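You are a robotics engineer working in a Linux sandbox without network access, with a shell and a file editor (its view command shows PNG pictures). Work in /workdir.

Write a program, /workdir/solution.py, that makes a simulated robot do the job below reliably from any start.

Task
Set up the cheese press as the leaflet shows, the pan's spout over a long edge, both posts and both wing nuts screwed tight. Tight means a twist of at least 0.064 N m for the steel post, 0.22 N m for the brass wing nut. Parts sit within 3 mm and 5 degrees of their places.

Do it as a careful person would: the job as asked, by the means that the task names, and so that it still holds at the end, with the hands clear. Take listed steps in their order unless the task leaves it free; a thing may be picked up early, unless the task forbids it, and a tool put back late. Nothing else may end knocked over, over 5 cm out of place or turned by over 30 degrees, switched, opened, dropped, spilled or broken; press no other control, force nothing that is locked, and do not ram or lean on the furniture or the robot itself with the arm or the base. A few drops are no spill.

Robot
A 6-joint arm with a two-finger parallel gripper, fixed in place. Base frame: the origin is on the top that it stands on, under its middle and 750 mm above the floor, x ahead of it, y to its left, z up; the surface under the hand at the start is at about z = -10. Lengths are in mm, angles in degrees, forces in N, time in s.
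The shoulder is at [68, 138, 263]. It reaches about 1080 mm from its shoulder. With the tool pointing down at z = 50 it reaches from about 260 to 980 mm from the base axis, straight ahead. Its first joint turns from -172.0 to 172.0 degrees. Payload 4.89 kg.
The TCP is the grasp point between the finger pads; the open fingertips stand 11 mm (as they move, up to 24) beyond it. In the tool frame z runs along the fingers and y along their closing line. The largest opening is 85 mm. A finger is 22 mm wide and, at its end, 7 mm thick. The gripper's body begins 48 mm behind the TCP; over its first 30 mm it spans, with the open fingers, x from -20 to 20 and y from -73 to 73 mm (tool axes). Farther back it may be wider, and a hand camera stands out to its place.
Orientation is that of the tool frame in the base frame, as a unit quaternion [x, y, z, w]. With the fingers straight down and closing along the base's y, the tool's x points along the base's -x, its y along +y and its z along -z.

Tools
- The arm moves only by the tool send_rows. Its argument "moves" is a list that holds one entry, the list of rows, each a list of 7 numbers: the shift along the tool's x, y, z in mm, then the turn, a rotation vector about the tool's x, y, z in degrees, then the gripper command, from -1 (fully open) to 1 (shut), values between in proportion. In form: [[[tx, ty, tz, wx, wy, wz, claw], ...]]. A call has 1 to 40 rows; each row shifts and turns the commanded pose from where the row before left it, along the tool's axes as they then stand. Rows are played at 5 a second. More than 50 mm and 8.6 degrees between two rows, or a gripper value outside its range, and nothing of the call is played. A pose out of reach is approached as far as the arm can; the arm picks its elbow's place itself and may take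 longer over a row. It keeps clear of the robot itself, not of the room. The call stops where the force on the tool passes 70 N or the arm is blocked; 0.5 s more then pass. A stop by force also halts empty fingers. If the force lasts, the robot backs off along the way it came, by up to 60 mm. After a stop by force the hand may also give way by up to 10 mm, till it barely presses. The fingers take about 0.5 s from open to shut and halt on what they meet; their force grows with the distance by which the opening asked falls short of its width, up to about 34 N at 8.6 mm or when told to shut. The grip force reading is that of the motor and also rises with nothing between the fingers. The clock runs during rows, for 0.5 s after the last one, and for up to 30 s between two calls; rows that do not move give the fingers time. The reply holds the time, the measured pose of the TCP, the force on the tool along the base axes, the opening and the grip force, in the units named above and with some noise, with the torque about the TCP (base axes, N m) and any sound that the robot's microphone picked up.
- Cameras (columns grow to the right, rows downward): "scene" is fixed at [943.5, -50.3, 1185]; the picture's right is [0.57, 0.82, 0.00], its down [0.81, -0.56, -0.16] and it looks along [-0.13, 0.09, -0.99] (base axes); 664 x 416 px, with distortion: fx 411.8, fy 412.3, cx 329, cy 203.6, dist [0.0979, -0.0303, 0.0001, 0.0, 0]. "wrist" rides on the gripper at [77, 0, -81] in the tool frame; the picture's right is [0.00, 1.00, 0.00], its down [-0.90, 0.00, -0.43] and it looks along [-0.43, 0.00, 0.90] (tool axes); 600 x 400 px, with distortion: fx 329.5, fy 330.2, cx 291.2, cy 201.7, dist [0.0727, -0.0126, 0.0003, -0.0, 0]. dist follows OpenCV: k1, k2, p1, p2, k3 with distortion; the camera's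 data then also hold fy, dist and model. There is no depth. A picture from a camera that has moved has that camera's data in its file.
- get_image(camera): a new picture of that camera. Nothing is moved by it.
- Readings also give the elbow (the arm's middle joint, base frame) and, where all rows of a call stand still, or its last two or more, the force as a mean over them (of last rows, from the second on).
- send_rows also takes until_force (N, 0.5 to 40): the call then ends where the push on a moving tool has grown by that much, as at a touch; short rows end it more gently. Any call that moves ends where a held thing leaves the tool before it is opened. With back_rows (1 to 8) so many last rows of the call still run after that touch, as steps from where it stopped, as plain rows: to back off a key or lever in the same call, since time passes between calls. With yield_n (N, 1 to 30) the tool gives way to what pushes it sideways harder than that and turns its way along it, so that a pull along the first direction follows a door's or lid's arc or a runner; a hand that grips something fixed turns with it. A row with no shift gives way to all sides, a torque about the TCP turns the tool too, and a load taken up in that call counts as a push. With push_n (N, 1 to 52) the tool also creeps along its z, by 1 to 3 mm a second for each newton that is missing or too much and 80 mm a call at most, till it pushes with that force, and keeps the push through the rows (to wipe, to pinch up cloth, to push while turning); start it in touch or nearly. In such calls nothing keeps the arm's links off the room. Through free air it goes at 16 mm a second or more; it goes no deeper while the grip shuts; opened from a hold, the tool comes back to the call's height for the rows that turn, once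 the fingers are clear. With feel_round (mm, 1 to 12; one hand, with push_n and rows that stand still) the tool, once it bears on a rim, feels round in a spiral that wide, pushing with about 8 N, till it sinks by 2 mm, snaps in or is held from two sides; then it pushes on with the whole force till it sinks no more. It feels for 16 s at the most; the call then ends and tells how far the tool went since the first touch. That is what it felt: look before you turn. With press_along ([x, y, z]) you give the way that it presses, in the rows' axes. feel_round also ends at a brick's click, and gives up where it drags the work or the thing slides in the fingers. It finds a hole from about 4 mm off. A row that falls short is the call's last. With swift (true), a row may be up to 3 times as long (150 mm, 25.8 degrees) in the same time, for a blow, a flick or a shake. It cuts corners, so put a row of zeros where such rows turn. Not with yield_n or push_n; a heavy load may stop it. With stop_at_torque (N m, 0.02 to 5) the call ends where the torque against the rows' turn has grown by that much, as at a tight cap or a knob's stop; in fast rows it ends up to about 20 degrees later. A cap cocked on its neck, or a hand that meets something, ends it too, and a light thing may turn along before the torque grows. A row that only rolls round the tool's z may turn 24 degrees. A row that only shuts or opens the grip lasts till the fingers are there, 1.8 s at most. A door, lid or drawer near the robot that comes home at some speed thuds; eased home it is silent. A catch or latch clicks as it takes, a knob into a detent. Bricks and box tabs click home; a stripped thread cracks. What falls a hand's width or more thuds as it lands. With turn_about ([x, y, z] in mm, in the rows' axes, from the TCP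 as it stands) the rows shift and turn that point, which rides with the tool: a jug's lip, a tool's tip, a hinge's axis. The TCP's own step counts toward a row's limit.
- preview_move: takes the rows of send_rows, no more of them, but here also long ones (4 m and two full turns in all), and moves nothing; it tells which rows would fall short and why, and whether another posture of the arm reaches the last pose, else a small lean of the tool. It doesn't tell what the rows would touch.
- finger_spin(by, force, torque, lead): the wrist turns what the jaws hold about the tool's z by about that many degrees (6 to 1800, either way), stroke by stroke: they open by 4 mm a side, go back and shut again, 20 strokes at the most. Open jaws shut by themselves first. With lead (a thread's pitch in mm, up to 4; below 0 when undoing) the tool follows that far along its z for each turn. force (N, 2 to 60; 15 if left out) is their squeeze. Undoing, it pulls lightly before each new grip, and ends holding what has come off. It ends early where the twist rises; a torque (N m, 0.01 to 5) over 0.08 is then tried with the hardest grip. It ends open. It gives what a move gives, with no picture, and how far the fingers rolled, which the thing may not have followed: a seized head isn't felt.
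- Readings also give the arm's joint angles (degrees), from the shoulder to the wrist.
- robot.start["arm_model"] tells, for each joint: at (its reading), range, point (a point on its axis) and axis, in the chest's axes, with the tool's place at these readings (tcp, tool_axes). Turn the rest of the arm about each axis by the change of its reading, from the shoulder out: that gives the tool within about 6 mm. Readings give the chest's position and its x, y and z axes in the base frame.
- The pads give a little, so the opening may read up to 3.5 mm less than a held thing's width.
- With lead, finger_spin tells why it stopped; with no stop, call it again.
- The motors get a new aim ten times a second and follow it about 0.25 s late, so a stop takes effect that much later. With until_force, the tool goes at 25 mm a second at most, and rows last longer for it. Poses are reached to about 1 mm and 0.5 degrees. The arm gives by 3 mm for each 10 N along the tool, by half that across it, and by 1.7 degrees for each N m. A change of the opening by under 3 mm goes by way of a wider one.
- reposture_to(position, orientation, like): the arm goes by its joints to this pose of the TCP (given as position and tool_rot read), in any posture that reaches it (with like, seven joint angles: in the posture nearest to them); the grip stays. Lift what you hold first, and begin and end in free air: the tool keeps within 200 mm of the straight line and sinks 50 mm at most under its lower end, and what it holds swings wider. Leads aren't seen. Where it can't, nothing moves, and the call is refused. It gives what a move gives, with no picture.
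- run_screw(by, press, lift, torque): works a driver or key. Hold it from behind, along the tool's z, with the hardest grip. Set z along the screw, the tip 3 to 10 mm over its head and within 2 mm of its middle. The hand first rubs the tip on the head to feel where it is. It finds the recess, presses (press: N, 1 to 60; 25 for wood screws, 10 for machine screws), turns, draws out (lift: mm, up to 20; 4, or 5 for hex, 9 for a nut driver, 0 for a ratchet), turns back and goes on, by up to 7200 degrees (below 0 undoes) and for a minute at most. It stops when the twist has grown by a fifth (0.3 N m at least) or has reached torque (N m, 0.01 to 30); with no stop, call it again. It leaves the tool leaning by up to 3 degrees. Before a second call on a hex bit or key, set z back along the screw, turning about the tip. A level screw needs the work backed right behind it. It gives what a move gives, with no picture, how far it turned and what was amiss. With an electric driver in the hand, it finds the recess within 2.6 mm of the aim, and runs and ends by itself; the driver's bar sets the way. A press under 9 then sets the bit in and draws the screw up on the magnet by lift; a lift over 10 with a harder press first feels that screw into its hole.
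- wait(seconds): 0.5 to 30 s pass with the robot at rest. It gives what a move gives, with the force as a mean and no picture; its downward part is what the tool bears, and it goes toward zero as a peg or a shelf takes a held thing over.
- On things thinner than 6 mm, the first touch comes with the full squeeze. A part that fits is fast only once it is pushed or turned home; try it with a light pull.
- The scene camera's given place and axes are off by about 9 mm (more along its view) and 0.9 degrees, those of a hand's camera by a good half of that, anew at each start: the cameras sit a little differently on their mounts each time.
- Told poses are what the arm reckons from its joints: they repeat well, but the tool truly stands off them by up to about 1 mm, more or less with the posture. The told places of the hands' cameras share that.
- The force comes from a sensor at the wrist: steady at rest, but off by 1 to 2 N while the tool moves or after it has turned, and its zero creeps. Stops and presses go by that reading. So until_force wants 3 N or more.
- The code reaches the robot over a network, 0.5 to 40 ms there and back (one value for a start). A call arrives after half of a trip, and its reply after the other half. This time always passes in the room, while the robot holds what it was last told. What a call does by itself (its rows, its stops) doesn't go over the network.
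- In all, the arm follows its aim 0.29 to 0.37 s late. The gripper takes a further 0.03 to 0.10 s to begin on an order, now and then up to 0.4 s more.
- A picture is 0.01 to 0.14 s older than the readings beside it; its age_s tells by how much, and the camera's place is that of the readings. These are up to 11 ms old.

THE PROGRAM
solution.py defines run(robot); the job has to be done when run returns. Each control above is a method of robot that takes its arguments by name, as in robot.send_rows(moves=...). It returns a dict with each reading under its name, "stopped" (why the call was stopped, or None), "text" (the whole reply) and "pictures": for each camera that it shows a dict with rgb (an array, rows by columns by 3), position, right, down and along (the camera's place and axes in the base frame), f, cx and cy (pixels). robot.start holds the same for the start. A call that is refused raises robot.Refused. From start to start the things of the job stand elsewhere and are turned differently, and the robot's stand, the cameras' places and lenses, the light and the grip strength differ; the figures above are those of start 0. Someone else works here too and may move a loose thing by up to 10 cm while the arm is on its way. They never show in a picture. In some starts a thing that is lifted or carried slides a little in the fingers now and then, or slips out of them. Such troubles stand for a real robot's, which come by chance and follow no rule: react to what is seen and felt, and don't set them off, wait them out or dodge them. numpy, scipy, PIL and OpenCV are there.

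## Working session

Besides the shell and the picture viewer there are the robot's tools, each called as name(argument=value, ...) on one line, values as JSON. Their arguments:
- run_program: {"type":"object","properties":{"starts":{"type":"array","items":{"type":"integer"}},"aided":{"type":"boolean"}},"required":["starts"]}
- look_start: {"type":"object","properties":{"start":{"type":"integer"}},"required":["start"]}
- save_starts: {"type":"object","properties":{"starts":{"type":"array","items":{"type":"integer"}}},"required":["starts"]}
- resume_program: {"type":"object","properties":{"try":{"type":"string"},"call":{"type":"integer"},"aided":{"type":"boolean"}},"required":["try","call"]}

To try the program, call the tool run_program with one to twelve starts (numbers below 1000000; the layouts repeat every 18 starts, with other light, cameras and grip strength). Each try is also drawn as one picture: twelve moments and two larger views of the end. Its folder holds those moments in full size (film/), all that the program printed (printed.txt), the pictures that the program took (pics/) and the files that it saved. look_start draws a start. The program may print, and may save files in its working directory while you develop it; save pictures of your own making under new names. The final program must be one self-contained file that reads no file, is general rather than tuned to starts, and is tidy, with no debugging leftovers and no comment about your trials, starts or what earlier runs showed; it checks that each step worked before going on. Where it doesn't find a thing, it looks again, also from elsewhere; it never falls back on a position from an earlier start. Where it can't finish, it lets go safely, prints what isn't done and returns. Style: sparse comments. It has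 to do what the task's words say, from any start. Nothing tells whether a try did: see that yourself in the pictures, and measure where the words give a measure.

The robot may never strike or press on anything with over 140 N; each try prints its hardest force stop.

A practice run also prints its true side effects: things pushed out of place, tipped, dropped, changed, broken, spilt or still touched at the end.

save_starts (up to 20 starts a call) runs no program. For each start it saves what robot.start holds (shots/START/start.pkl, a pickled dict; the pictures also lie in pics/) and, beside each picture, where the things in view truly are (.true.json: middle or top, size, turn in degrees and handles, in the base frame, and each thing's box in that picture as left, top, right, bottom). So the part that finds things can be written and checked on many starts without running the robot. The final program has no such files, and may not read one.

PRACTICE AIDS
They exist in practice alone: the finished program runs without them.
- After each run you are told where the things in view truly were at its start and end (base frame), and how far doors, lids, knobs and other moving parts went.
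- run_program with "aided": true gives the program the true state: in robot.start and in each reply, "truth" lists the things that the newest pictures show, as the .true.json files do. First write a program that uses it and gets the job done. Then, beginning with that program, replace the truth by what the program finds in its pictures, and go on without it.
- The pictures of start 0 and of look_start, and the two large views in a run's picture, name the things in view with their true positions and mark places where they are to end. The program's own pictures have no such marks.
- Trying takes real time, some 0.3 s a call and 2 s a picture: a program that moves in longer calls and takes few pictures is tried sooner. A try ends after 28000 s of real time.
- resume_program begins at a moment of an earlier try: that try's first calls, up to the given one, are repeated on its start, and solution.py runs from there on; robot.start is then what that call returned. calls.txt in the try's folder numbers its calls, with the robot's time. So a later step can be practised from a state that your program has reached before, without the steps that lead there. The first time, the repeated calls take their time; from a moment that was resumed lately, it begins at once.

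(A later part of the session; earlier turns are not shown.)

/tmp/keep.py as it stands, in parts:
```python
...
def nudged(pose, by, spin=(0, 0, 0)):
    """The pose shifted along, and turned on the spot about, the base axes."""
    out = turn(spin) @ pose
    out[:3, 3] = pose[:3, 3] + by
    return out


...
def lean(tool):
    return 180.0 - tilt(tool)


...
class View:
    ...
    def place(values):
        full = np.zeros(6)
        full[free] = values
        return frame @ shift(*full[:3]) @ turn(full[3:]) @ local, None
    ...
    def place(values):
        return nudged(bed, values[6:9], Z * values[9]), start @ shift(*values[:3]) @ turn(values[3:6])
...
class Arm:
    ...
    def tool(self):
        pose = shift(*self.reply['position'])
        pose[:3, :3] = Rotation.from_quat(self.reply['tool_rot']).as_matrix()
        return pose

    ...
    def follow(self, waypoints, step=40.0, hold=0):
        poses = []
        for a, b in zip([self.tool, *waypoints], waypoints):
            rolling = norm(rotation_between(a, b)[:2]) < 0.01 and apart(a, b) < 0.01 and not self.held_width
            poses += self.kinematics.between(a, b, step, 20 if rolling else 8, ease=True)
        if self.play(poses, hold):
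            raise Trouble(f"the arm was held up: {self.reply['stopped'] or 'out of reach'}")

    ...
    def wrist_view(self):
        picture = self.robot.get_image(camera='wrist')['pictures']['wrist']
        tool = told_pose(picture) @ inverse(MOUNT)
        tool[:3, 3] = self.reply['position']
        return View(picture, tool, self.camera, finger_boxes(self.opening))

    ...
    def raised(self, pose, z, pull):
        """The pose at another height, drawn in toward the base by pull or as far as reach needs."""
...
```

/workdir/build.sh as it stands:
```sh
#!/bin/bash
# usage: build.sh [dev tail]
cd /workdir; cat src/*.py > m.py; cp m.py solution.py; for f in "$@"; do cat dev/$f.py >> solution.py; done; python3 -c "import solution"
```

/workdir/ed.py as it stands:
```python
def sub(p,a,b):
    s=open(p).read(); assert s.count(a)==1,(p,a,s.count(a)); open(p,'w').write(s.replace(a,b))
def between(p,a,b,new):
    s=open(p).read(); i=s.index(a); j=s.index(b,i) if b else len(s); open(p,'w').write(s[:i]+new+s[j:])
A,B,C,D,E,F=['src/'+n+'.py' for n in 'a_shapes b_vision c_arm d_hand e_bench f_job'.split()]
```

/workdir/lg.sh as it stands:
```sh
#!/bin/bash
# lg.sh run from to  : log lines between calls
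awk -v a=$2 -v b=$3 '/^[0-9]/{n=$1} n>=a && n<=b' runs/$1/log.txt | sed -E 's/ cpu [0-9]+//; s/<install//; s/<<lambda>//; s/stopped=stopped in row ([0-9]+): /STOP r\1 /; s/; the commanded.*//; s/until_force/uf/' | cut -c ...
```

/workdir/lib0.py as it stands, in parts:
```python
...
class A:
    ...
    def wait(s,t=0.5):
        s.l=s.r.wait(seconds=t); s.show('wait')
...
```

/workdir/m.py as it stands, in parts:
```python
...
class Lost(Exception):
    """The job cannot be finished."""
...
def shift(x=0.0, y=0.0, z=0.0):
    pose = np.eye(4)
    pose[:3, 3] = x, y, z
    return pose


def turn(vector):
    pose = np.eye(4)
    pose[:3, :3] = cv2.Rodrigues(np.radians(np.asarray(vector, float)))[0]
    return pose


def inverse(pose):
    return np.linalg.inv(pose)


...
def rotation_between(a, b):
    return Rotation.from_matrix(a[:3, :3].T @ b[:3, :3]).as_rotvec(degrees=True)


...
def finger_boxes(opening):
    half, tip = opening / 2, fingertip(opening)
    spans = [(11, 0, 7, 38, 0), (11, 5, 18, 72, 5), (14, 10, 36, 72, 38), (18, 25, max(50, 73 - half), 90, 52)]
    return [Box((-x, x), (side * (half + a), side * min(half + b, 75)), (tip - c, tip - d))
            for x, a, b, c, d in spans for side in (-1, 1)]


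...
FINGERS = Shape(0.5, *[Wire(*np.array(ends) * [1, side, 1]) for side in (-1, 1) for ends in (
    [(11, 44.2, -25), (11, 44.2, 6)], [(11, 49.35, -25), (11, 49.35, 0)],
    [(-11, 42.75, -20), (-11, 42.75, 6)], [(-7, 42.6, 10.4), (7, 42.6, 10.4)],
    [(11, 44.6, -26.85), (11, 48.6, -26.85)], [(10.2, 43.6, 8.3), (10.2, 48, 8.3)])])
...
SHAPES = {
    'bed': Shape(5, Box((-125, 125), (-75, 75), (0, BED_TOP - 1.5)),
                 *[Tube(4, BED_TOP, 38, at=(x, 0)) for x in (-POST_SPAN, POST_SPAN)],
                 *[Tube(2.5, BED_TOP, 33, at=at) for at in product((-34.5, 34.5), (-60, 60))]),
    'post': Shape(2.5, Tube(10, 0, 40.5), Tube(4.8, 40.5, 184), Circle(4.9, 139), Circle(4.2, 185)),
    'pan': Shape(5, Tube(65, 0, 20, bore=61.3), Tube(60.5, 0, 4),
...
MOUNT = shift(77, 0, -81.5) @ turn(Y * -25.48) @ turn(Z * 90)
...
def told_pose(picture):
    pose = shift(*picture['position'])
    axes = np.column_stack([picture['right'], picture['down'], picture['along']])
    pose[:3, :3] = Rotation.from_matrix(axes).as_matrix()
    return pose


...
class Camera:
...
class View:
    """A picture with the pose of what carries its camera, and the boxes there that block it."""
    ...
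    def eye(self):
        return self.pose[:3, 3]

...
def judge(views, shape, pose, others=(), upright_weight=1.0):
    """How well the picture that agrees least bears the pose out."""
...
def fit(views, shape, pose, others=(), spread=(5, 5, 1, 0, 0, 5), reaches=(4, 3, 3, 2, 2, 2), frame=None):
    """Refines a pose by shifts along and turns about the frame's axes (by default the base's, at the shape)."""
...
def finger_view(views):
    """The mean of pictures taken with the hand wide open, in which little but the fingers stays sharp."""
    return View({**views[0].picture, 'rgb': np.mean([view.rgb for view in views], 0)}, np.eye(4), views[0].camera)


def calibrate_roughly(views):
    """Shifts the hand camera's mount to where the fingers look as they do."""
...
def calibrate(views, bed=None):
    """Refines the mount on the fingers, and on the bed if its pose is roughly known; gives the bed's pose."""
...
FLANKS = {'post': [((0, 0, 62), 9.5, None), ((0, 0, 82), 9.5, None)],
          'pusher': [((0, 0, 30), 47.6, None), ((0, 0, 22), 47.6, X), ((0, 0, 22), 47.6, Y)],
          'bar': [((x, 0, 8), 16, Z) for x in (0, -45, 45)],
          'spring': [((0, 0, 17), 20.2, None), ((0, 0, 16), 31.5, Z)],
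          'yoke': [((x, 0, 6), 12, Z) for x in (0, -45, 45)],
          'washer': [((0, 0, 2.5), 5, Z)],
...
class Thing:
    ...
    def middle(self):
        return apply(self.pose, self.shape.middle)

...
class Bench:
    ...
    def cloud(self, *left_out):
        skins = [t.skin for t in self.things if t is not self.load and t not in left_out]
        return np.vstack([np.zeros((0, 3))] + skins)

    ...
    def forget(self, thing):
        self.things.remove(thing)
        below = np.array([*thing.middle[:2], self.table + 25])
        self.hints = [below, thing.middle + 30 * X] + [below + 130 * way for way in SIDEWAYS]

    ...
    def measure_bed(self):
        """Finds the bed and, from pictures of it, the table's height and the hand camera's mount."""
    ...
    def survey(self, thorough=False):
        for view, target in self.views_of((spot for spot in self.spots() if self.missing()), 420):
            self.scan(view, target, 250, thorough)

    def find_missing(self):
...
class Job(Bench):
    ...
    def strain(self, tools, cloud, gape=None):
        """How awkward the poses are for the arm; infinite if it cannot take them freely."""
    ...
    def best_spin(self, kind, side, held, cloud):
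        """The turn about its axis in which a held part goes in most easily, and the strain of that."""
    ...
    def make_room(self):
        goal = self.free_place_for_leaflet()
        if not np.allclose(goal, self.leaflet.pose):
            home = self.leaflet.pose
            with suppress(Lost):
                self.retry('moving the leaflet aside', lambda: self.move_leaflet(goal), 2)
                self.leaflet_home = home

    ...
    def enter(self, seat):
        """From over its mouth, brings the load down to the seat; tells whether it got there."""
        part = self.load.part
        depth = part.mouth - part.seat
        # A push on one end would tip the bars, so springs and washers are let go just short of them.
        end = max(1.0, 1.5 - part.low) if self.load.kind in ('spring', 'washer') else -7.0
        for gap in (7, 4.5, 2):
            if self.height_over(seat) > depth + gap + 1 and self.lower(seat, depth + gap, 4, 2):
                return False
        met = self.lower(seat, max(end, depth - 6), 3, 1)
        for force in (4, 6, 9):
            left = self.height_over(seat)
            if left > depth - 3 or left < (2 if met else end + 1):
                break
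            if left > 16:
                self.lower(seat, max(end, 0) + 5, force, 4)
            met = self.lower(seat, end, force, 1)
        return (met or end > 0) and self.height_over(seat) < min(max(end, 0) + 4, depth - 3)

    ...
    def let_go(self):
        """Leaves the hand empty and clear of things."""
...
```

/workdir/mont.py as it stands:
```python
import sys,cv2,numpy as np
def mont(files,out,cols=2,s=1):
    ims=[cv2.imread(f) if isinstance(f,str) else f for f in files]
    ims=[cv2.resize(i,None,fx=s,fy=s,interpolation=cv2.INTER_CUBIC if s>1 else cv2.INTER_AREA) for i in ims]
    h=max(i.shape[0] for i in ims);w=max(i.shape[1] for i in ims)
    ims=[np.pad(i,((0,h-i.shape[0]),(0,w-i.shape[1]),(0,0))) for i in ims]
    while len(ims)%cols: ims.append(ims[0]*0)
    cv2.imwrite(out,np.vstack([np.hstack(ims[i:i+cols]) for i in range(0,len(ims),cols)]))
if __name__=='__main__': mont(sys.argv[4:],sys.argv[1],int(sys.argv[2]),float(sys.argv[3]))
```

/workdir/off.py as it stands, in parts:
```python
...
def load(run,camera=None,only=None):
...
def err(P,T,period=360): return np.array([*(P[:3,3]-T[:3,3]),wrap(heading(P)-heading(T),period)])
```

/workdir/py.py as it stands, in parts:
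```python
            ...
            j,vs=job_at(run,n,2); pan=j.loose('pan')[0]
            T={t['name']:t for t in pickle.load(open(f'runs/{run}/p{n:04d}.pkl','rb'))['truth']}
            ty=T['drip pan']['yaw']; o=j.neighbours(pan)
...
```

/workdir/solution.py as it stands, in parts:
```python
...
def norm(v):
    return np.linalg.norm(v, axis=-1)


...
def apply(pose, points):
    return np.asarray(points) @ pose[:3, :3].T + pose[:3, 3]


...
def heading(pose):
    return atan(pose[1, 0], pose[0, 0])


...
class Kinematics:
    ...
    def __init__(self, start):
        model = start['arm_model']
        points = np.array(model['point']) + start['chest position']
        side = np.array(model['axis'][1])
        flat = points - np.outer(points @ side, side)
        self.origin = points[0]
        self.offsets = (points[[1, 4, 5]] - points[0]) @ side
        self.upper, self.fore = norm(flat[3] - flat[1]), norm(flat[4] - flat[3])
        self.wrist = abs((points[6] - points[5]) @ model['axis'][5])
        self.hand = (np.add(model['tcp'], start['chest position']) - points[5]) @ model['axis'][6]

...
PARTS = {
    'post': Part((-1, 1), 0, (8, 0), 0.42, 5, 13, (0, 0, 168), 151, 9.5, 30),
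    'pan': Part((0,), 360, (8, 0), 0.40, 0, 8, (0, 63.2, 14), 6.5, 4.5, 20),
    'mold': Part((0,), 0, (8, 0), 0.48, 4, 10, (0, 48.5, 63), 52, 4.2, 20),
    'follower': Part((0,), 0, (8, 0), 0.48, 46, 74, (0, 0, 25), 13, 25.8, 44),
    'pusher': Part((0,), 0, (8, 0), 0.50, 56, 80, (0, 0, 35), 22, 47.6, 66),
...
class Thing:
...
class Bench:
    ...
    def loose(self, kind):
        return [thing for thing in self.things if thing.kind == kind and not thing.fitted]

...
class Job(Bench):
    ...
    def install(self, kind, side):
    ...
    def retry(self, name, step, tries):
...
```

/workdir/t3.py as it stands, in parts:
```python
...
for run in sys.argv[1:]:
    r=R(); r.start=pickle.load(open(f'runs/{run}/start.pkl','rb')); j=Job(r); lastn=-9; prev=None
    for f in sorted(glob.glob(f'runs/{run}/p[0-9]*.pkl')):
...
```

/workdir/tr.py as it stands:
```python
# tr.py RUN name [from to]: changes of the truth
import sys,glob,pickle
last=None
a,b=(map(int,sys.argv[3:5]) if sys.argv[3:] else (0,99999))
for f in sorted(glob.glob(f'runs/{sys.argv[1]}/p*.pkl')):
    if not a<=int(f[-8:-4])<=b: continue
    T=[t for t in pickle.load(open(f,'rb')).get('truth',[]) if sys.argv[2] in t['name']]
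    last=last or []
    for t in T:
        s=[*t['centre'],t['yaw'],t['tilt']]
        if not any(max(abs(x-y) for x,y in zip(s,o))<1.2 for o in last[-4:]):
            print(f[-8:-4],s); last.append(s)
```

View /workdir/v/a.png

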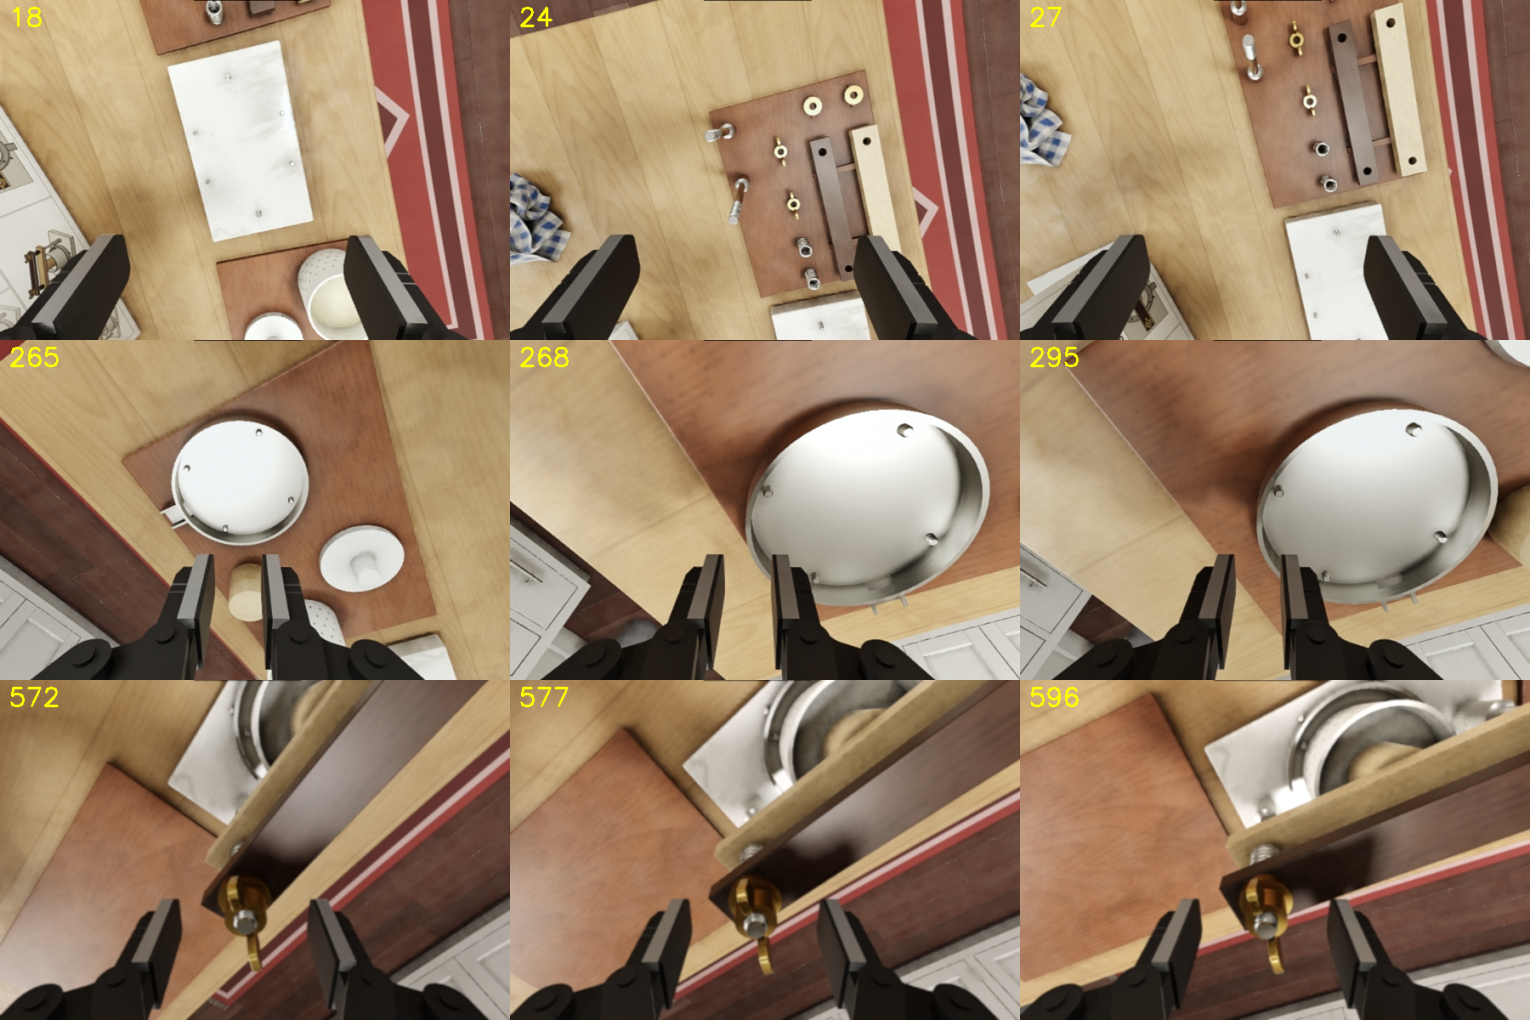

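```bash
cd /workdir && cat > cl.py <<'E'
from off import *
import json
def pics(run):
    L=[l.split() for l in open(f'runs/{run}/calls.txt')]
    ns=[int(l[0]) for l in L if len(l)>3 and l[3]=='get_image']
    fs=sorted(glob.glob(f'runs/{run}/pics/*.png'),key=lambda f:int(f.split('/')[-1].split('_')[0]))[2:]
    return dict(zip(ns,fs))
def view(f,cam,o=85):
    p=json.load(open(f[:-3]+'json')); p['rgb']=cv2.imread(f)[...,::-1]
    return View(p,told_pose(p)@inverse(MOUNT),cam,finger_boxes(o))
BED={132:(733,-40,-10,91),133:(631,83,0,46),134:(649,66,0,48),135:(632,79,0,47),136:(783,-38,-10,91),137:(656,57,0,48),138:(611,106,0,48),139:(612,111,0,46),140:(664,56,0,43),141:(626,81,0,45),142:(741,-46,-10,92),143:(632,85,0,43)}
def cal(s):
    P=pics(f'025_start{s}'); cam=Camera(MOUNT); vs=[view(P[n],cam) for n in (6,12,15,18)]
    T=shift(*BED[s][:3])@turn(Z*BED[s][3]); calibrate_roughly(vs); m0=cam.mount
    pose=calibrate(vs,fit(vs,SHAPES['bed'],T,spread=(9,9,9,0,0,3)).pose)
    print(s,'bed',err(pose,T),'mount',(cam.mount-MOUNT)[:3,3],rotation_between(MOUNT,cam.mount),'rough',(m0-MOUNT)[:3,3],'%.2f'%judge(vs,SHAPES['bed'],pose).score,'%.2f'%judge([finger_view(vs)],FINGERS,np.eye(4)).score)
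    return P,cam,vs,pose
if __name__=='__main__':
    for s in BED:
        try: cal(s)
        except KeyError: print(s,'other calls')
E
python3 cl.py
```

```text
132 other calls
133 bed [ 0.27 -0.64  0.48  0.02] mount [-0.71 -3.35 -5.98] [-0.4  -0.42  0.05] rough [-0.75 -3.72 -5.98] 0.67 0.92
134 bed [ 0.94 -0.83  0.08  0.19] mount [ -8.71 -10.03   5.08] [ 0.23 -0.09 -0.12] rough [ -8.61 -10.12   5.19] 0.67 0.94
135 bed [-0.85 -0.2   0.73 -0.  ] mount [ 1.32 -2.04 -2.58] [-0.13  0.29 -0.12] rough [ 1.37 -1.93 -2.55] 0.69 0.94
136 other calls
137 bed [-0.44  1.39  0.27 -0.37] mount [ 4.54  0.07 -3.45] [-0.08  0.57 -0.22] rough [ 4.49  0.37 -3.5 ] 0.65 0.89
138 bed [0.43 0.71 0.45 0.35] mount [-2.98  1.89 -0.34] [ 0.37  0.59 -0.48] rough [-2.77  2.19 -0.15] 0.68 0.95
139 bed [-0.95  1.55  0.57 -0.25] mount [ 2.06  0.38 -2.79] [-0.1  -0.16  0.02] rough [ 2.04  0.22 -2.79] 0.67 0.90
140 bed [-1.11  1.22  0.42 -0.47] mount [ 3.2  -1.22 -7.55] [ 0.1  -0.24 -0.01] rough [ 3.29 -1.43 -7.46] 0.68 0.94
141 bed [0.77 1.51 0.1  0.  ] mount [-3.19  0.68  9.44] [0.2  0.13 0.18] rough [-3.05  0.65  9.59] 0.72 0.94
142 other calls
143 bed [ 0.02 -0.33 -0.01  0.11] mount [-1.24  4.12  4.64] [ 0.42  0.04 -0.3 ] rough [-1.06  4.19  4.83] 0.68 0.94
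```

```bash
cd /workdir && cp solution.py final_025.py && cat > mkres.py <<'E'
import pickle,glob,numpy as np
CASES=[('024_start72',548,'yoke',0),('024_start76',569,'washer',-1),('024_start80',551,'spring',1),('024_start85',305,'pusher',0)]
out=[]
for run,n,k,side in CASES:
    o=pickle.load(open(f'runs/{run}/p{n:04d}.pkl','rb')); st=o['state']; s=pickle.load(open(f'runs/{run}/start.pkl','rb'))
    print(run,n,o['stack'],o['last']['position'],[t[0] for t in st['things'] if not t[2]])
    out.append(dict(at=o['last']['position'],kind=k,side=side,table=float(st['table']),mount=st['mount'].tolist(),things=[(a,P.tolist(),f) for a,P,f in st['things']],
        start={'arm_model':{a:np.array(b).tolist() for a,b in s['arm_model'].items()},'chest position':list(s['chest position'])}))
open('dev/resume.py','w').write('\n\nCASES = '+repr(out)+'''
_run = run


def run(robot):
    now = robot.wait(seconds=0.5)
    case = min(CASES, key=lambda c: norm(np.subtract(c['at'], now['position'])))

    class Resumed:
        start, Refused = {**now, **case['start']}, robot.Refused
        def __getattr__(self, name):
            return getattr(robot, name)

    def assemble(j):
        j.table, j.arm.camera.mount, j.arm.width = case['table'], np.array(case['mount']), now['opening']
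        for a, P, f in case['things']:
            t = Thing(a, np.array(P)); t.fitted = f; j.things.append(t)
        j.bed = j.loose('bed')[0]
        for t in j.things:
            if t.fitted:
                at = apply(inverse(j.bed.pose), t.middle)
                j.fitted[t.kind, int(np.sign(round(at[0] / 95)))] = t
                if t.kind == 'post':
                    j.studs[int(np.sign(at[0]))] = at[:2]
        j.rib_heading = heading(j.bed.pose)
        for side in PARTS[case['kind']].sides:
            if (case['kind'], side) not in j.fitted:
                j.retry('fitting ' + case['kind'], lambda: j.install(case['kind'], side), 5)
    Job.assemble = assemble
    _run(Resumed())
''')
E
python3 mkres.py; for a in 72:548 76:569 80:551 85:305; do grep -E "^${a#*:} " runs/024_start${a%:*}/calls.txt; done; ./build.sh log full resume
```

```text
024_start72 548 ['look', 'retry', 'assemble'] [725.0, -46.9, 357.9] ['leaflet', 'bed', 'washer', 'washer', 'nut', 'nut']
024_start76 569 ['look', 'retry', 'assemble'] [753.3, -35.6, 357.9] ['leaflet', 'bed', 'washer', 'nut', 'nut']
024_start80 551 ['look', 'retry', 'assemble'] [666.0, 62.0, 367.7] ['leaflet', 'bed', 'yoke', 'washer', 'washer', 'nut', 'nut']
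024_start85 305 ['look', 'retry', 'assemble'] [625.1, 102.0, 367.5] ['leaflet', 'bed', 'bar', 'yoke', 'washer', 'washer', 'nut', 'nut', 'spring', 'spring']
548 1062.4 s get_image
569 1077.8 s get_image
551 1195.4 s get_image
305 661.2 s get_image
```

```bash
cd /workdir && python3 - <<'E'
from ed import *
sub('mkres.py',"        j.rib_heading = heading(j.bed.pose)\n","""        j.rib_heading = heading(j.bed.pose)
        lost = Thing(case['kind'], j.bed.pose @ shift(*dict(yoke=(142, -81, 269), washer=(435, -65, 62), spring=(-95, 0, 240), pusher=(-70, 135, 130))[case['kind']]))
        j.things.append(lost); j.forget(lost)
""")
E
grep 'pusher: DROP' runs/024_start85/log.txt; python3 mkres.py >/dev/null; ./build.sh log full resume
```

```text
  !! fitting the pusher: DROP at [ -0. 166. 143.]
```

resume_program(try="024_start85", call=304, aided=true)

```text
start 85: the program ran to its end; ended at 1210 s after 251 calls; force stops 0; side effects: none; picture: runs/026_start85/film.png
truly, at the start (base frame, mm): marble press bed middle [612.0, 111.0, 19.0], turned 46.0 degrees; drip pan middle [347.0, -267.0, 18.0], turned 40.0 degrees; cheese mold middle [532.0, -130.0, 43.0], turned 40.0 degrees; follower disc middle [402.0, -102.0, 25.0], turned 40.0 degrees; pusher block middle [465.0, -218.0, 31.0], turned 40.0 degrees; maple press bar middle [918.0, 185.0, 24.0], turned 45.0 degrees; coil spring middle [760.0, 201.0, 24.0], turned 45.0 degrees; coil spring middle [799.0, 240.0, 24.0], turned 45.0 degrees; walnut yoke middle [873.0, 230.0, 22.0], turned 45.0 degrees; brass washer middle [1032.0, 302.0, 18.0], turned 45.0 degrees; brass washer middle [989.0, 344.0, 18.0], turned 45.0 degrees; steel post middle [840.0, 376.0, 101.0], turned 45.0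 degrees; brass wing nut middle [849.0, 290.0, 19.0], turned 45.0 degrees; steel post middle [897.0, 433.0, 101.0], turned 45.0 degrees; brass wing nut middle [909.0, 350.0, 19.0], turned 45.0 degrees; cheese press leaflet middle [369.0, 291.0, 133.0], turned 37.0 degrees
truly, at the end (base frame, mm): marble press bed middle [612.0, 111.0, 19.0], turned 46.0 degrees; drip pan middle [604.0, 119.0, 35.0], turned -134.0 degrees; cheese mold middle [611.0, 111.0, 64.0], turned 85.0 degrees; follower disc middle [612.0, 110.0, 88.0], turned 53.0 degrees; pusher block middle [611.0, 110.0, 103.0], turned -52.0 degrees; maple press bar middle [918.0, 185.0, 24.0], turned 45.0 degrees; coil spring middle [760.0, 201.0, 24.0], turned 45.0 degrees; coil spring middle [799.0, 240.0, 24.0], turned 45.0 degrees; walnut yoke middle [873.0, 230.0, 22.0], turned 45.0 degrees; brass washer middle [1032.0, 302.0, 18.0], turned 45.0 degrees; brass washer middle [989.0, 344.0, 18.0], turned 45.0 degrees; steel post middle [546.0, 43.0, 118.0], turned 1.0 degrees; brass wing nut middle [849.0, 290.0, 19.0], turned 45.0 degrees; steel post middle [678.0, 179.0, 118.0], turned -29.0 degrees; brass wing nut middle [909.0, 350.0, 19.0], turned 45.0 degrees; cheese press leaflet middle [368.0, 295.0, 133.0], turned 29.0 degrees
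[24] fitting pusher: it has to be taken in another way
[111] fitting pusher: it would not go in
[197] fitting pusher: it would not go in
[250] Not done: bar, spring, spring, yoke, washer, washer, nut, nut, tightening the nuts cpu 115
```

```bash
cd /workdir; python3 tr.py 026_start85 pusher; grep -E 'choose|pinpoint|track_load|!!|polish|inspect|enter' runs/026_start85/log.txt | sed -E 's/ cpu [0-9]+//' | cut -c1-160; ./lg.sh 026_start85 22 32
```

```text
0004 [418.0, 131.0, 23.0, -118.0, 180]
0033 [416.0, 130.0, 24.0, 0.0, 90]
0060 [612.0, 110.0, 158.0, -172.0, 1]
0070 [611.0, 111.0, 153.0, -172.0, 1]
0120 [416.0, 137.0, 24.0, 0.0, 90]
0206 [415.0, 145.0, 24.0, 0.0, 90]
0233 [611.0, 111.0, 157.0, -52.0, 1]
0247 [611.0, 110.0, 103.0, -52.0, 0]
  ## polish pusher 0.75/1.00 t180 e1 T180
  ## polish pusher 0.28/1.00 t0 e24 T180
  ## polish pusher 0.23/1.00 t91 e5 T180
  ## choose pusher 0 at [417.3 130.6  45.3] lean 49 [-31.3 144.3  47.2] in 131 w 47.6 c 584
  ## pinpoint pusher 0.86/1.00 [417.3 130.5  45.3] ERR [-0.7 -0.5 45.3] yaw -61.8 tilt 180
  !! fitting pusher: it has to be taken in another way
  ## polish pusher 0.70/1.00 t90 e0 T90
  ## polish pusher 0.70/1.00 t90 e0 T90
  ## polish pusher 0.24/1.00 t89 e26 T90
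  ## choose pusher 0 at [415.5 107.7  24.2] lean 21 [ 14.2 136.8 -74.5] in 69 w 47.6 c 29
  ## pinpoint pusher 0.81/1.00 [415.7 107.9  24.2] ERR [ -0.3 -22.1  31.2] yaw 0.1 tilt 90
  ## track_load pusher 0.43/0.76 slid 0.65/0.78 d [ 6.8 -0.2  3.4] [ 0.2 -0.1 -0.2] ERR [-0.8 -0.5 -7.2] yaw 67.5 tilt 1
62 813.2 probe<lower<enter until_force=4 [600.0 114.0 153.1] F [-0.3 0.4 -0.2] tz -0.04 o 47.6 j6 7.7 
63 814.4 probe<lower<enter until_force=4 [599.1 114.5 151.0] F [0.0 -0.3 -0.5] tz 0.06 o 47.6 j6 7.8 
64 815.5 probe<lower<enter until_force=4 [600.1 113.9 149.0] F [0.0 -0.1 -0.5] tz -0.01 o 47.6 j6 7.7 
65 818.0 probe<lower<enter until_force=3 [599.5 114.1 139.6] F [0.1 0.1 -0.5] tz -0.01 o 47.6 j6 7.7 
66 819.6 probe<lower<enter until_force=4 [599.5 114.2 128.1] F [-0.2 -0.2 -0.6] tz 0.04 o 47.6 j6 7.7 
67 822.9 probe<lower<enter until_force=4 [600.5 113.8 115.6] F [-0.2 0.3 -0.4] tz -0.04 o 47.6 j6 7.7 
  ## enter False [ 0.8 -0.2 -6.9]
  ## track_load pusher 0.67/0.78 slid 0.68/0.78 d [-0.3 -0.  -0.1] [ 0.  -0.1 -0. ] ERR [-0.2  0.3 -6.5] yaw 67.4 tilt 1
72 830.8 probe<lower<enter until_force=4 [599.4 113.4 153.0] F [-0.4 0.0 -0.3] tz 0.01 o 47.6 j6 8.0 
73 832.0 probe<lower<enter until_force=4 [600.3 112.7 150.9] F [-0.1 0.1 -0.8] tz -0.01 o 47.6 j6 7.9 
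74 833.1 probe<lower<enter until_force=4 [600.1 114.0 147.8] F [0.1 -0.4 -0.4] tz 0.06 o 47.6 j6 8.0 
75 835.4 probe<lower<enter until_force=3 [598.8 113.8 140.3] F [0.0 0.3 -0.6] tz -0.04 o 47.6 j6 8.0 
76 837.0 probe<lower<enter until_force=4 [599.6 113.2 127.7] F [-0.5 0.1 -0.1] tz 0.02 o 47.6 j6 8.0 
77 840.3 probe<lower<enter until_force=4 [600.0 113.4 115.3] F [0.2 -0.3 0.4] tz 0.04 o 47.6 j6 8.0 
  ## enter False [ 0.3 -0.  -6.9]
79 844.0 probe<lower<enter until_force=4 [600.5 114.3 148.8] F [-0.2 0.3 0.2] tz -0.03 o 47.6 j6 8.0 
80 846.5 probe<lower<enter until_force=3 [600.5 114.2 139.8] F [0.3 0.3 -0.5] tz -0.04 o 47.6 j6 8.0 
81 848.0 probe<lower<enter until_force=4 [601.3 114.7 126.9] F [-0.5 -0.4 -0.5] tz 0.08 o 47.6 j6 8.0 
82 851.1 probe<lower<enter until_force=4 [600.9 113.8 116.3] F [0.0 0.1 -0.3] tz -0.01 o 47.6 j6 8.0 
83 852.3 probe<lower<enter until_force=6 [600.3 114.3 115.3] F [0.4 -0.2 0.8] tz -0.01 o 47.6 j6 8.0 
  ## enter False [-0.4 -0.2 -6.9]
85 855.7 probe<lower<enter until_force=4 [599.5 114.9 148.6] F [-0.1 -0.1 -0.2] tz 0.04 o 47.6 j6 8.1 
86 858.3 probe<lower<enter until_force=3 [599.5 114.9 140.5] F [-0.1 0.3 0.0] tz -0.04 o 47.6 j6 8.1 
87 859.8 probe<lower<enter until_force=4 [599.3 114.2 126.9] F [0.2 -0.1 -0.3] tz 0.01 o 47.6 j6 8.0 
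88 862.9 probe<lower<enter until_force=4 [598.8 114.7 115.6] F [0.0 0.3 -0.7] tz -0.03 o 47.6 j6 8.1 
  ## enter False [-0.5 -0.  -6.6]
90 866.4 probe<lower<enter until_force=4 [598.2 113.9 148.4] F [0.2 0.1 0.1] tz 0.0 o 47.6 j6 8.0 
91 868.9 probe<lower<enter until_force=3 [598.4 113.7 140.9] F [0.1 0.0 -0.2] tz -0.01 o 47.6 j6 8.0 
92 870.5 probe<lower<enter until_force=4 [598.1 114.0 127.1] F [0.2 -0.1 -0.5] tz 0.03 o 47.6 j6 8.0 
93 873.6 probe<lower<enter until_force=4 [598.3 114.1 115.4] F [0.6 0.1 0.3] tz -0.03 o 47.6 j6 8.0 
  ## enter False [-0.1  0.4 -6.8]
95 877.3 probe<lower<enter until_force=4 [599.2 112.4 148.4] F [-0.2 -0.1 0.1] tz 0.05 o 47.6 j6 7.9 
96 879.8 probe<lower<enter until_force=3 [599.5 112.6 140.4] F [0.1 0.1 -0.2] tz -0.02 o 47.6 j6 7.9 
97 881.3 probe<lower<enter until_force=4 [598.4 112.4 127.5] F [0.3 0.4 -0.5] tz -0.02 o 47.6 j6 7.9 
98 884.7 probe<lower<enter until_force=4 [598.5 112.6 115.2] F [0.4 -0.2 2.7] tz 0.05 o 47.6 j6 7.8 
  ## enter False [-0.2  0.1 -7. ]
100 888.5 probe<lower<enter until_force=4 [600.4 111.6 148.2] F [-0.4 0.1 -0.1] tz 0.01 o 47.6 j6 7.8 
101 890.9 probe<lower<enter until_force=3 [599.7 112.0 141.3] F [-0.1 0.1 -0.4] tz -0.01 o 47.6 j6 7.9 
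102 892.4 probe<lower<enter until_force=4 [600.2 111.8 127.1] F [0.2 -0.1 -0.1] tz -0.01 o 47.6 j6 7.9 
103 895.5 probe<lower<enter until_force=4 [600.2 111.9 116.0] F [-0.2 0.0 -0.7] tz 0.04 o 47.6 j6 7.9 
  ## enter False [ 0.1 -0.1 -6.2]
105 899.2 probe<lower<enter until_force=4 [601.4 112.7 148.3] F [-0.3 0.0 -0.2] tz 0.02 o 47.6 j6 7.9 
106 901.7 probe<lower<enter until_force=3 [600.8 113.2 139.6] F [0.7 0.1 -0.4] tz -0.04 o 47.6 j6 7.9 
107 903.2 probe<lower<enter until_force=4 [601.6 112.8 127.1] F [-0.6 -0.2 -0.5] tz 0.06 o 47.6 j6 7.9 
108 906.4 probe<lower<enter until_force=4 [600.8 113.2 115.9] F [0.2 0.3 -0.5] tz -0.06 o 47.6 j6 8.0 
  ## enter False [-0.2  0.2 -6.3]
  ## track_load pusher 0.67/0.78 slid 0.67/0.78 d [-0.1 -0.   0. ] [ 0.  -0.1 -0. ] ERR [ 0.1 -0.5 -6.7] yaw 67.4 tilt 1
  !! fitting pusher: it would not go in
  ## polish pusher 0.69/1.00 t90 e1 T90
  ## polish pusher 0.69/1.00 t90 e1 T90
  ## polish pusher 0.60/1.00 t90 e1 T90
  ## choose pusher 0 at [415.3 114.4  24.2] lean 21 [ 15.1 136.3 -73.5] in 69 w 47.6 c 33
  ## pinpoint pusher 0.75/1.00 [415.3 114.5  24.2] ERR [ -0.7 -22.5  31.2] yaw -0.1 tilt 90
  ## track_load pusher 0.46/0.77 slid 0.68/0.77 d [ 6.2 -0.1  2.5] [ 0.1 -0.1 -0.1] ERR [-0.8  0.2 -7.5] yaw 67.5 tilt 0
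149 1001.6 probe<lower<enter until_force=4 [600.3 114.0 153.0] F [0.0 -0.1 -0.7] tz 0.01 o 47.6 j6 7.7 
150 1002.7 probe<lower<enter until_force=4 [600.2 114.2 149.8] F [0.4 0.1 -0.5] tz 0.0 o 47.6 j6 7.7 
151 1003.8 probe<lower<enter until_force=4 [599.6 113.0 147.6] F [-0.1 0.1 -0.2] tz -0.03 o 47.6 j6 7.6 
152 1006.4 probe<lower<enter until_force=3 [601.3 114.3 139.8] F [0.3 -0.5 -0.5] tz 0.06 o 47.6 j6 7.7 
153 1007.9 probe<lower<enter until_force=4 [600.2 113.8 126.5] F [0.0 0.3 -0.4] tz -0.04 o 47.6 j6 7.7 
154 1011.0 probe<lower<enter until_force=4 [600.6 113.8 114.6] F [-0.2 0.2 -0.5] tz 0.0 o 47.6 j6 7.7 
  ## enter False [ 0.2 -0.1 -6.9]
  ## track_load pusher 0.70/0.77 slid 0.71/0.77 d [-0.1 -0.   0.1] [ 0.  -0.1 -0. ] ERR [-1.3 -0.3 -6.9] yaw 67.5 tilt 0
159 1019.3 probe<lower<enter until_force=4 [600.3 113.2 151.5] F [-0.2 0.2 -0.5] tz -0.02 o 47.6 j6 7.9 
160 1020.2 probe<lower<enter until_force=4 [600.4 112.9 150.6] F [0.2 -0.2 -0.7] tz 0.03 o 47.6 j6 8.0 
161 1021.4 probe<lower<enter until_force=4 [599.9 114.1 147.3] F [-0.2 0.4 -0.4] tz -0.06 o 47.6 j6 8.0 
162 1023.7 probe<lower<enter until_force=3 [600.0 114.3 139.5] F [0.0 0.2 -0.3] tz -0.01 o 47.6 j6 8.0 
163 1025.2 probe<lower<enter until_force=4 [600.7 113.8 126.6] F [0.1 -0.3 -0.4] tz 0.02 o 47.6 j6 8.0 
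164 1028.6 probe<lower<enter until_force=4 [600.9 113.8 114.4] F [-0.2 0.1 0.7] tz 0.01 o 47.6 j6 8.0 
  ## enter False [ 0.7  0.2 -7.1]
166 1032.4 probe<lower<enter until_force=4 [600.9 114.1 148.0] F [0.1 -0.2 0.1] tz 0.04 o 47.6 j6 8.0 
167 1035.0 probe<lower<enter until_force=3 [601.4 114.9 139.1] F [0.3 0.2 0.4] tz -0.03 o 47.6 j6 8.1 
168 1036.5 probe<lower<enter until_force=4 [601.5 114.7 125.9] F [-0.2 0.1 -1.0] tz 0.02 o 47.6 j6 8.1 
169 1039.6 probe<lower<enter until_force=4 [600.7 115.2 114.8] F [-0.3 -0.2 -0.2] tz -0.02 o 47.6 j6 8.1 
  ## enter False [-0.5  0.6 -6.7]
171 1043.3 probe<lower<enter until_force=4 [599.4 114.7 147.2] F [-0.2 -0.2 0.1] tz 0.05 o 47.6 j6 8.1 
172 1045.6 probe<lower<enter until_force=3 [599.6 114.6 139.6] F [0.2 -0.2 -0.3] tz 0.02 o 47.6 j6 8.1 
173 1047.2 probe<lower<enter until_force=4 [599.9 115.4 126.4] F [-0.1 0.2 -0.4] tz 0.02 o 47.6 j6 8.1 
174 1050.3 probe<lower<enter until_force=4 [600.9 114.9 114.4] F [-0.2 -0.3 0.3] tz 0.0 o 47.6 j6 8.1 
  ## enter False [ 1.1 -0.1 -7.1]
176 1054.2 probe<lower<enter until_force=4 [598.6 114.4 147.4] F [0.2 -0.3 0.2] tz 0.04 o 47.6 j6 8.1 
177 1056.5 probe<lower<enter until_force=3 [598.8 114.3 139.4] F [0.0 -0.2 -0.4] tz 0.06 o 47.6 j6 8.1 
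178 1058.0 probe<lower<enter until_force=4 [599.4 113.9 127.0] F [0.0 0.2 -0.3] tz -0.03 o 47.6 j6 8.0 
179 1061.3 probe<lower<enter until_force=4 [598.9 114.3 114.7] F [-0.2 0.1 -0.7] tz -0.02 o 47.6 j6 8.1 
  ## enter False [ 0.1  0.3 -6.8]
181 1065.0 probe<lower<enter until_force=4 [599.2 112.9 147.9] F [-0.2 0.0 0.0] tz -0.01 o 47.6 j6 8.0 
182 1067.5 probe<lower<enter until_force=3 [598.4 112.7 139.0] F [0.2 0.2 -0.2] tz -0.01 o 47.6 j6 8.0 
183 1069.1 probe<lower<enter until_force=4 [599.1 112.4 126.1] F [0.2 -0.4 -0.3] tz 0.05 o 47.6 j6 7.9 
184 1072.2 probe<lower<enter until_force=4 [599.5 112.4 114.9] F [0.0 0.0 -0.3] tz -0.01 o 47.6 j6 7.9 
  ## enter False [ 0.2 -0.2 -6.6]
186 1075.7 probe<lower<enter until_force=4 [600.3 112.1 147.9] F [0.0 0.0 -0.1] tz 0.01 o 47.6 j6 7.9 
187 1078.2 probe<lower<enter until_force=3 [600.9 112.2 138.7] F [0.3 -0.3 -0.2] tz 0.05 o 47.6 j6 7.9 
188 1079.7 probe<lower<enter until_force=4 [601.1 112.3 126.4] F [-0.5 -0.2 -0.2] tz 0.02 o 47.6 j6 7.9 
189 1082.9 probe<lower<enter until_force=4 [599.9 112.7 114.8] F [0.0 0.4 -0.5] tz -0.05 o 47.6 j6 7.9 
  ## enter False [-0.7  0.4 -6.7]
191 1086.5 probe<lower<enter until_force=4 [601.7 113.4 147.8] F [-0.3 -0.1 0.2] tz 0.04 o 47.6 j6 8.0 
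192 1089.1 probe<lower<enter until_force=3 [601.9 113.7 139.2] F [0.5 0.5 0.0] tz -0.05 o 47.6 j6 8.0 
193 1090.6 probe<lower<enter until_force=4 [600.8 113.0 126.4] F [-0.5 -0.2 -0.5] tz 0.01 o 47.6 j6 8.0 
194 1093.7 probe<lower<enter until_force=4 [600.9 113.3 114.6] F [-0.1 -0.1 -0.2] tz 0.02 o 47.6 j6 8.0 
  ## enter False [-0.6  0.  -6.9]
  ## track_load pusher 0.67/0.76 slid 0.66/0.77 d [-0.3 -0.  -0. ] [ 0.1 -0.1 -0.1] ERR [-0.9 -0.4 -6.5] yaw 67.5 tilt 0
  !! fitting pusher: it would not go in
  ## polish pusher 0.73/1.00 t90 e1 T90
  ## polish pusher 0.30/1.00 t78 e9 T90
  ## polish pusher 0.25/1.00 t1 e4 T90
  ## choose pusher 0 at [413.8 122.   24. ] lean 14 [ 12.1 138.3 -77. ] in 76 w 47.6 c 38
  ## pinpoint pusher 0.67/1.00 [413.8 122.   24. ] ERR [ -1.2 -23.   31. ] yaw -0.6 tilt 90
  ## track_load pusher 0.50/0.77 slid 0.63/0.78 d [-0.5 -0.1  1.4] [-0.  0.  0.] ERR [-0.2  1.6 -0.1] yaw 67.5 tilt 1
235 1182.8 probe<lower<enter until_force=4 [614.0 99.0 144.6] F [-0.1 -0.2 0.1] tz -0.02 o 47.6 j6 -162.9 
236 1183.9 probe<lower<enter until_force=4 [613.8 99.0 142.6] F [-0.3 -0.1 -0.3] tz -0.05 o 47.6 j6 -162.9 
237 1185.0 probe<lower<enter until_force=4 [614.9 98.7 139.7] F [0.0 -0.2 -0.6] tz 0.01 o 47.6 j6 -162.9 
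238 1187.4 probe<lower<enter until_force=3 [614.0 99.0 132.1] F [-0.2 0.1 -0.6] tz -0.02 o 47.6 j6 -162.9 
239 1188.9 probe<lower<enter until_force=4 [614.1 98.9 119.0] F [-0.1 -0.5 -0.4] tz -0.07 o 47.6 j6 -162.9 
240 1191.1 probe<lower<enter until_force=4 [614.4 99.2 114.0] F [0.1 0.2 0.9] tz 0.02 o 47.6 j6 -163.0 stopped=stopped in row 8: the force on the tool changed b
  ## enter True [0.2 0.4 0.1]
243 1195.5 grip<close_views<inspect [614.0 99.1 176.4] F [-0.14 -0.02 -0.73] tz -0.01 o 85.1 j6 -163.0 
247 PIC wrist look<close_views<inspect
250 PIC wrist look<close_views<inspect
  ## inspect pusher 0.76/1.00 off [-0.5 -0.8 -1.2] ERR [-0.1  0.   0.1] yaw 67.6 tilt 0 True 
  !! Not done: bar, spring, spring, yoke, washer, washer, nut, nut, tightening the nuts
22 711.3 probe<pick uf=7 [417.6 122.5 30.4] F [0.4 -0.1 0.1] tz 0.05 o 58.4 j6 46.6 
23 713.1 grip<take<pick [417.5 122.5 30.5] F [0.08 0.08 0.24] tz 0.04 o 47.6 j6 46.5 
24 715.1 probe<lift<pick uf=20 [417.5 122.4 61.0] F [0.4 -0.1 -1.1] tz 0.03 o 47.6 j6 46.5 
  !! fitting pusher: it has to be taken in another way
25 733.2 probe<lift<put_back uf=20 [417.2 122.8 90.7] F [-0.1 0.5 -0.6] tz -0.02 o 47.6 j6 46.5 
27 739.4 follow<go<put_back [417.9 122.3 62.0] F [-5.9 -10.7 7.6] tz -0.41 o 47.6 j6 -124.8 
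28 743.4 probe<put_back<let_go uf=4 [418.1 122.4 32.3] F [0.2 -0.2 -0.1] tz -0.01 o 47.6 j6 -124.7 STOP r17 the force on the tool changed by as much as was ask
29 744.5 grip<release<let_go [418.0 122.4 32.2] F [-0.1 -0.12 -0.25] tz -0.01 o 57.5 j6 -124.7 
30 747.0 follow<withdraw<let_go [417.3 122.4 125.0] F [0.3 -0.2 -1.1] tz 0.01 o 57.5 j6 -124.8 
32 751.6 follow<go<look [611.5 127.8 369.1] F [-3.2 -0.2 -1.3] tz 0.11 o 57.5 j6 -84.1 
```

```bash
cd /workdir && python3 - <<'E'
from ed import *
sub(F,"in ('spring', 'washer') else -7.0","in ('spring', 'washer') else -25.0")
E
cat > dev/mix.py <<'E'


START = int(os.getcwd().split('start')[-1].split('_')[0]) if 'start' in os.getcwd() else -1
_call = Arm.call
def _capped(arm, control, **k):
    if arm.robot.n > (1300 if START in (143, 137) else 1000):
        raise Lost('call cap')
    return _call(arm, control, **k)
Arm.call = _capped


def _staged(j, kind):
    arm = j.arm
    arm.follow([arm.raised(arm.tool, max(arm.tool[2, 3], 340), 0)], hold=1)
    calibrate_roughly([arm.wrist_view()])
    j.measure_bed(); j.survey()
    j.rib_heading = heading([*j.loose('bar'), j.bed][0].pose)
    j.make_room(); j.find_missing()
    options = j.options
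    j.options = lambda t, s: [g._replace(cost=g.cost - 3 * lean(g.hold)) for g in options(t, s)]
    _pick(j, kind, 1)
    j.options = options
    line = (j.origin @ inverse(j.held))[:3, 1]
    best = []
    for tip, yaw in product((90, -90), range(0, 360, 30)):
        t = Thing(kind, turn(Z * yaw) @ turn(line * tip) @ j.origin)
        t.pose = nudged(t.pose, apply(j.bed.pose, [150, 150, 0]) - [*t.middle[:2], t.bottom])
        best.append((j.strain([t.pose @ inverse(j.held)], j.cloud()) + lean(t.pose @ inverse(j.held)), t.pose))
    j.origin = min(best, key=lambda b: b[0])[1]
    j.let_go()
    print('staged')
    flanks = FLANKS[kind]
    FLANKS[kind] = flanks[-1:]
    def step():
        j.find_missing()
        for t in j.loose(kind):
            t.fitted = not t.astray
        _pick(j, kind, 1)
        FLANKS[kind] = flanks
        if j.best_spin(kind, 1, j.held, j.cloud())[0] == np.inf:
            j.place(1)
        print('held well')
    j.retry(kind, step, 4)
    j.let_go()


if START in (143, 137):
    Job.pick, Job.tighten_nuts = _pick, _tighten
if START in (90, 91, 92):
    Job.assemble = lambda j: _staged(j, 'spring' if START == 92 else 'washer')
E
echo "_tighten = Job.tighten_nuts" > dev/keep.py; ./build.sh log full keep alldrop mix
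```

```text
(no output)
```

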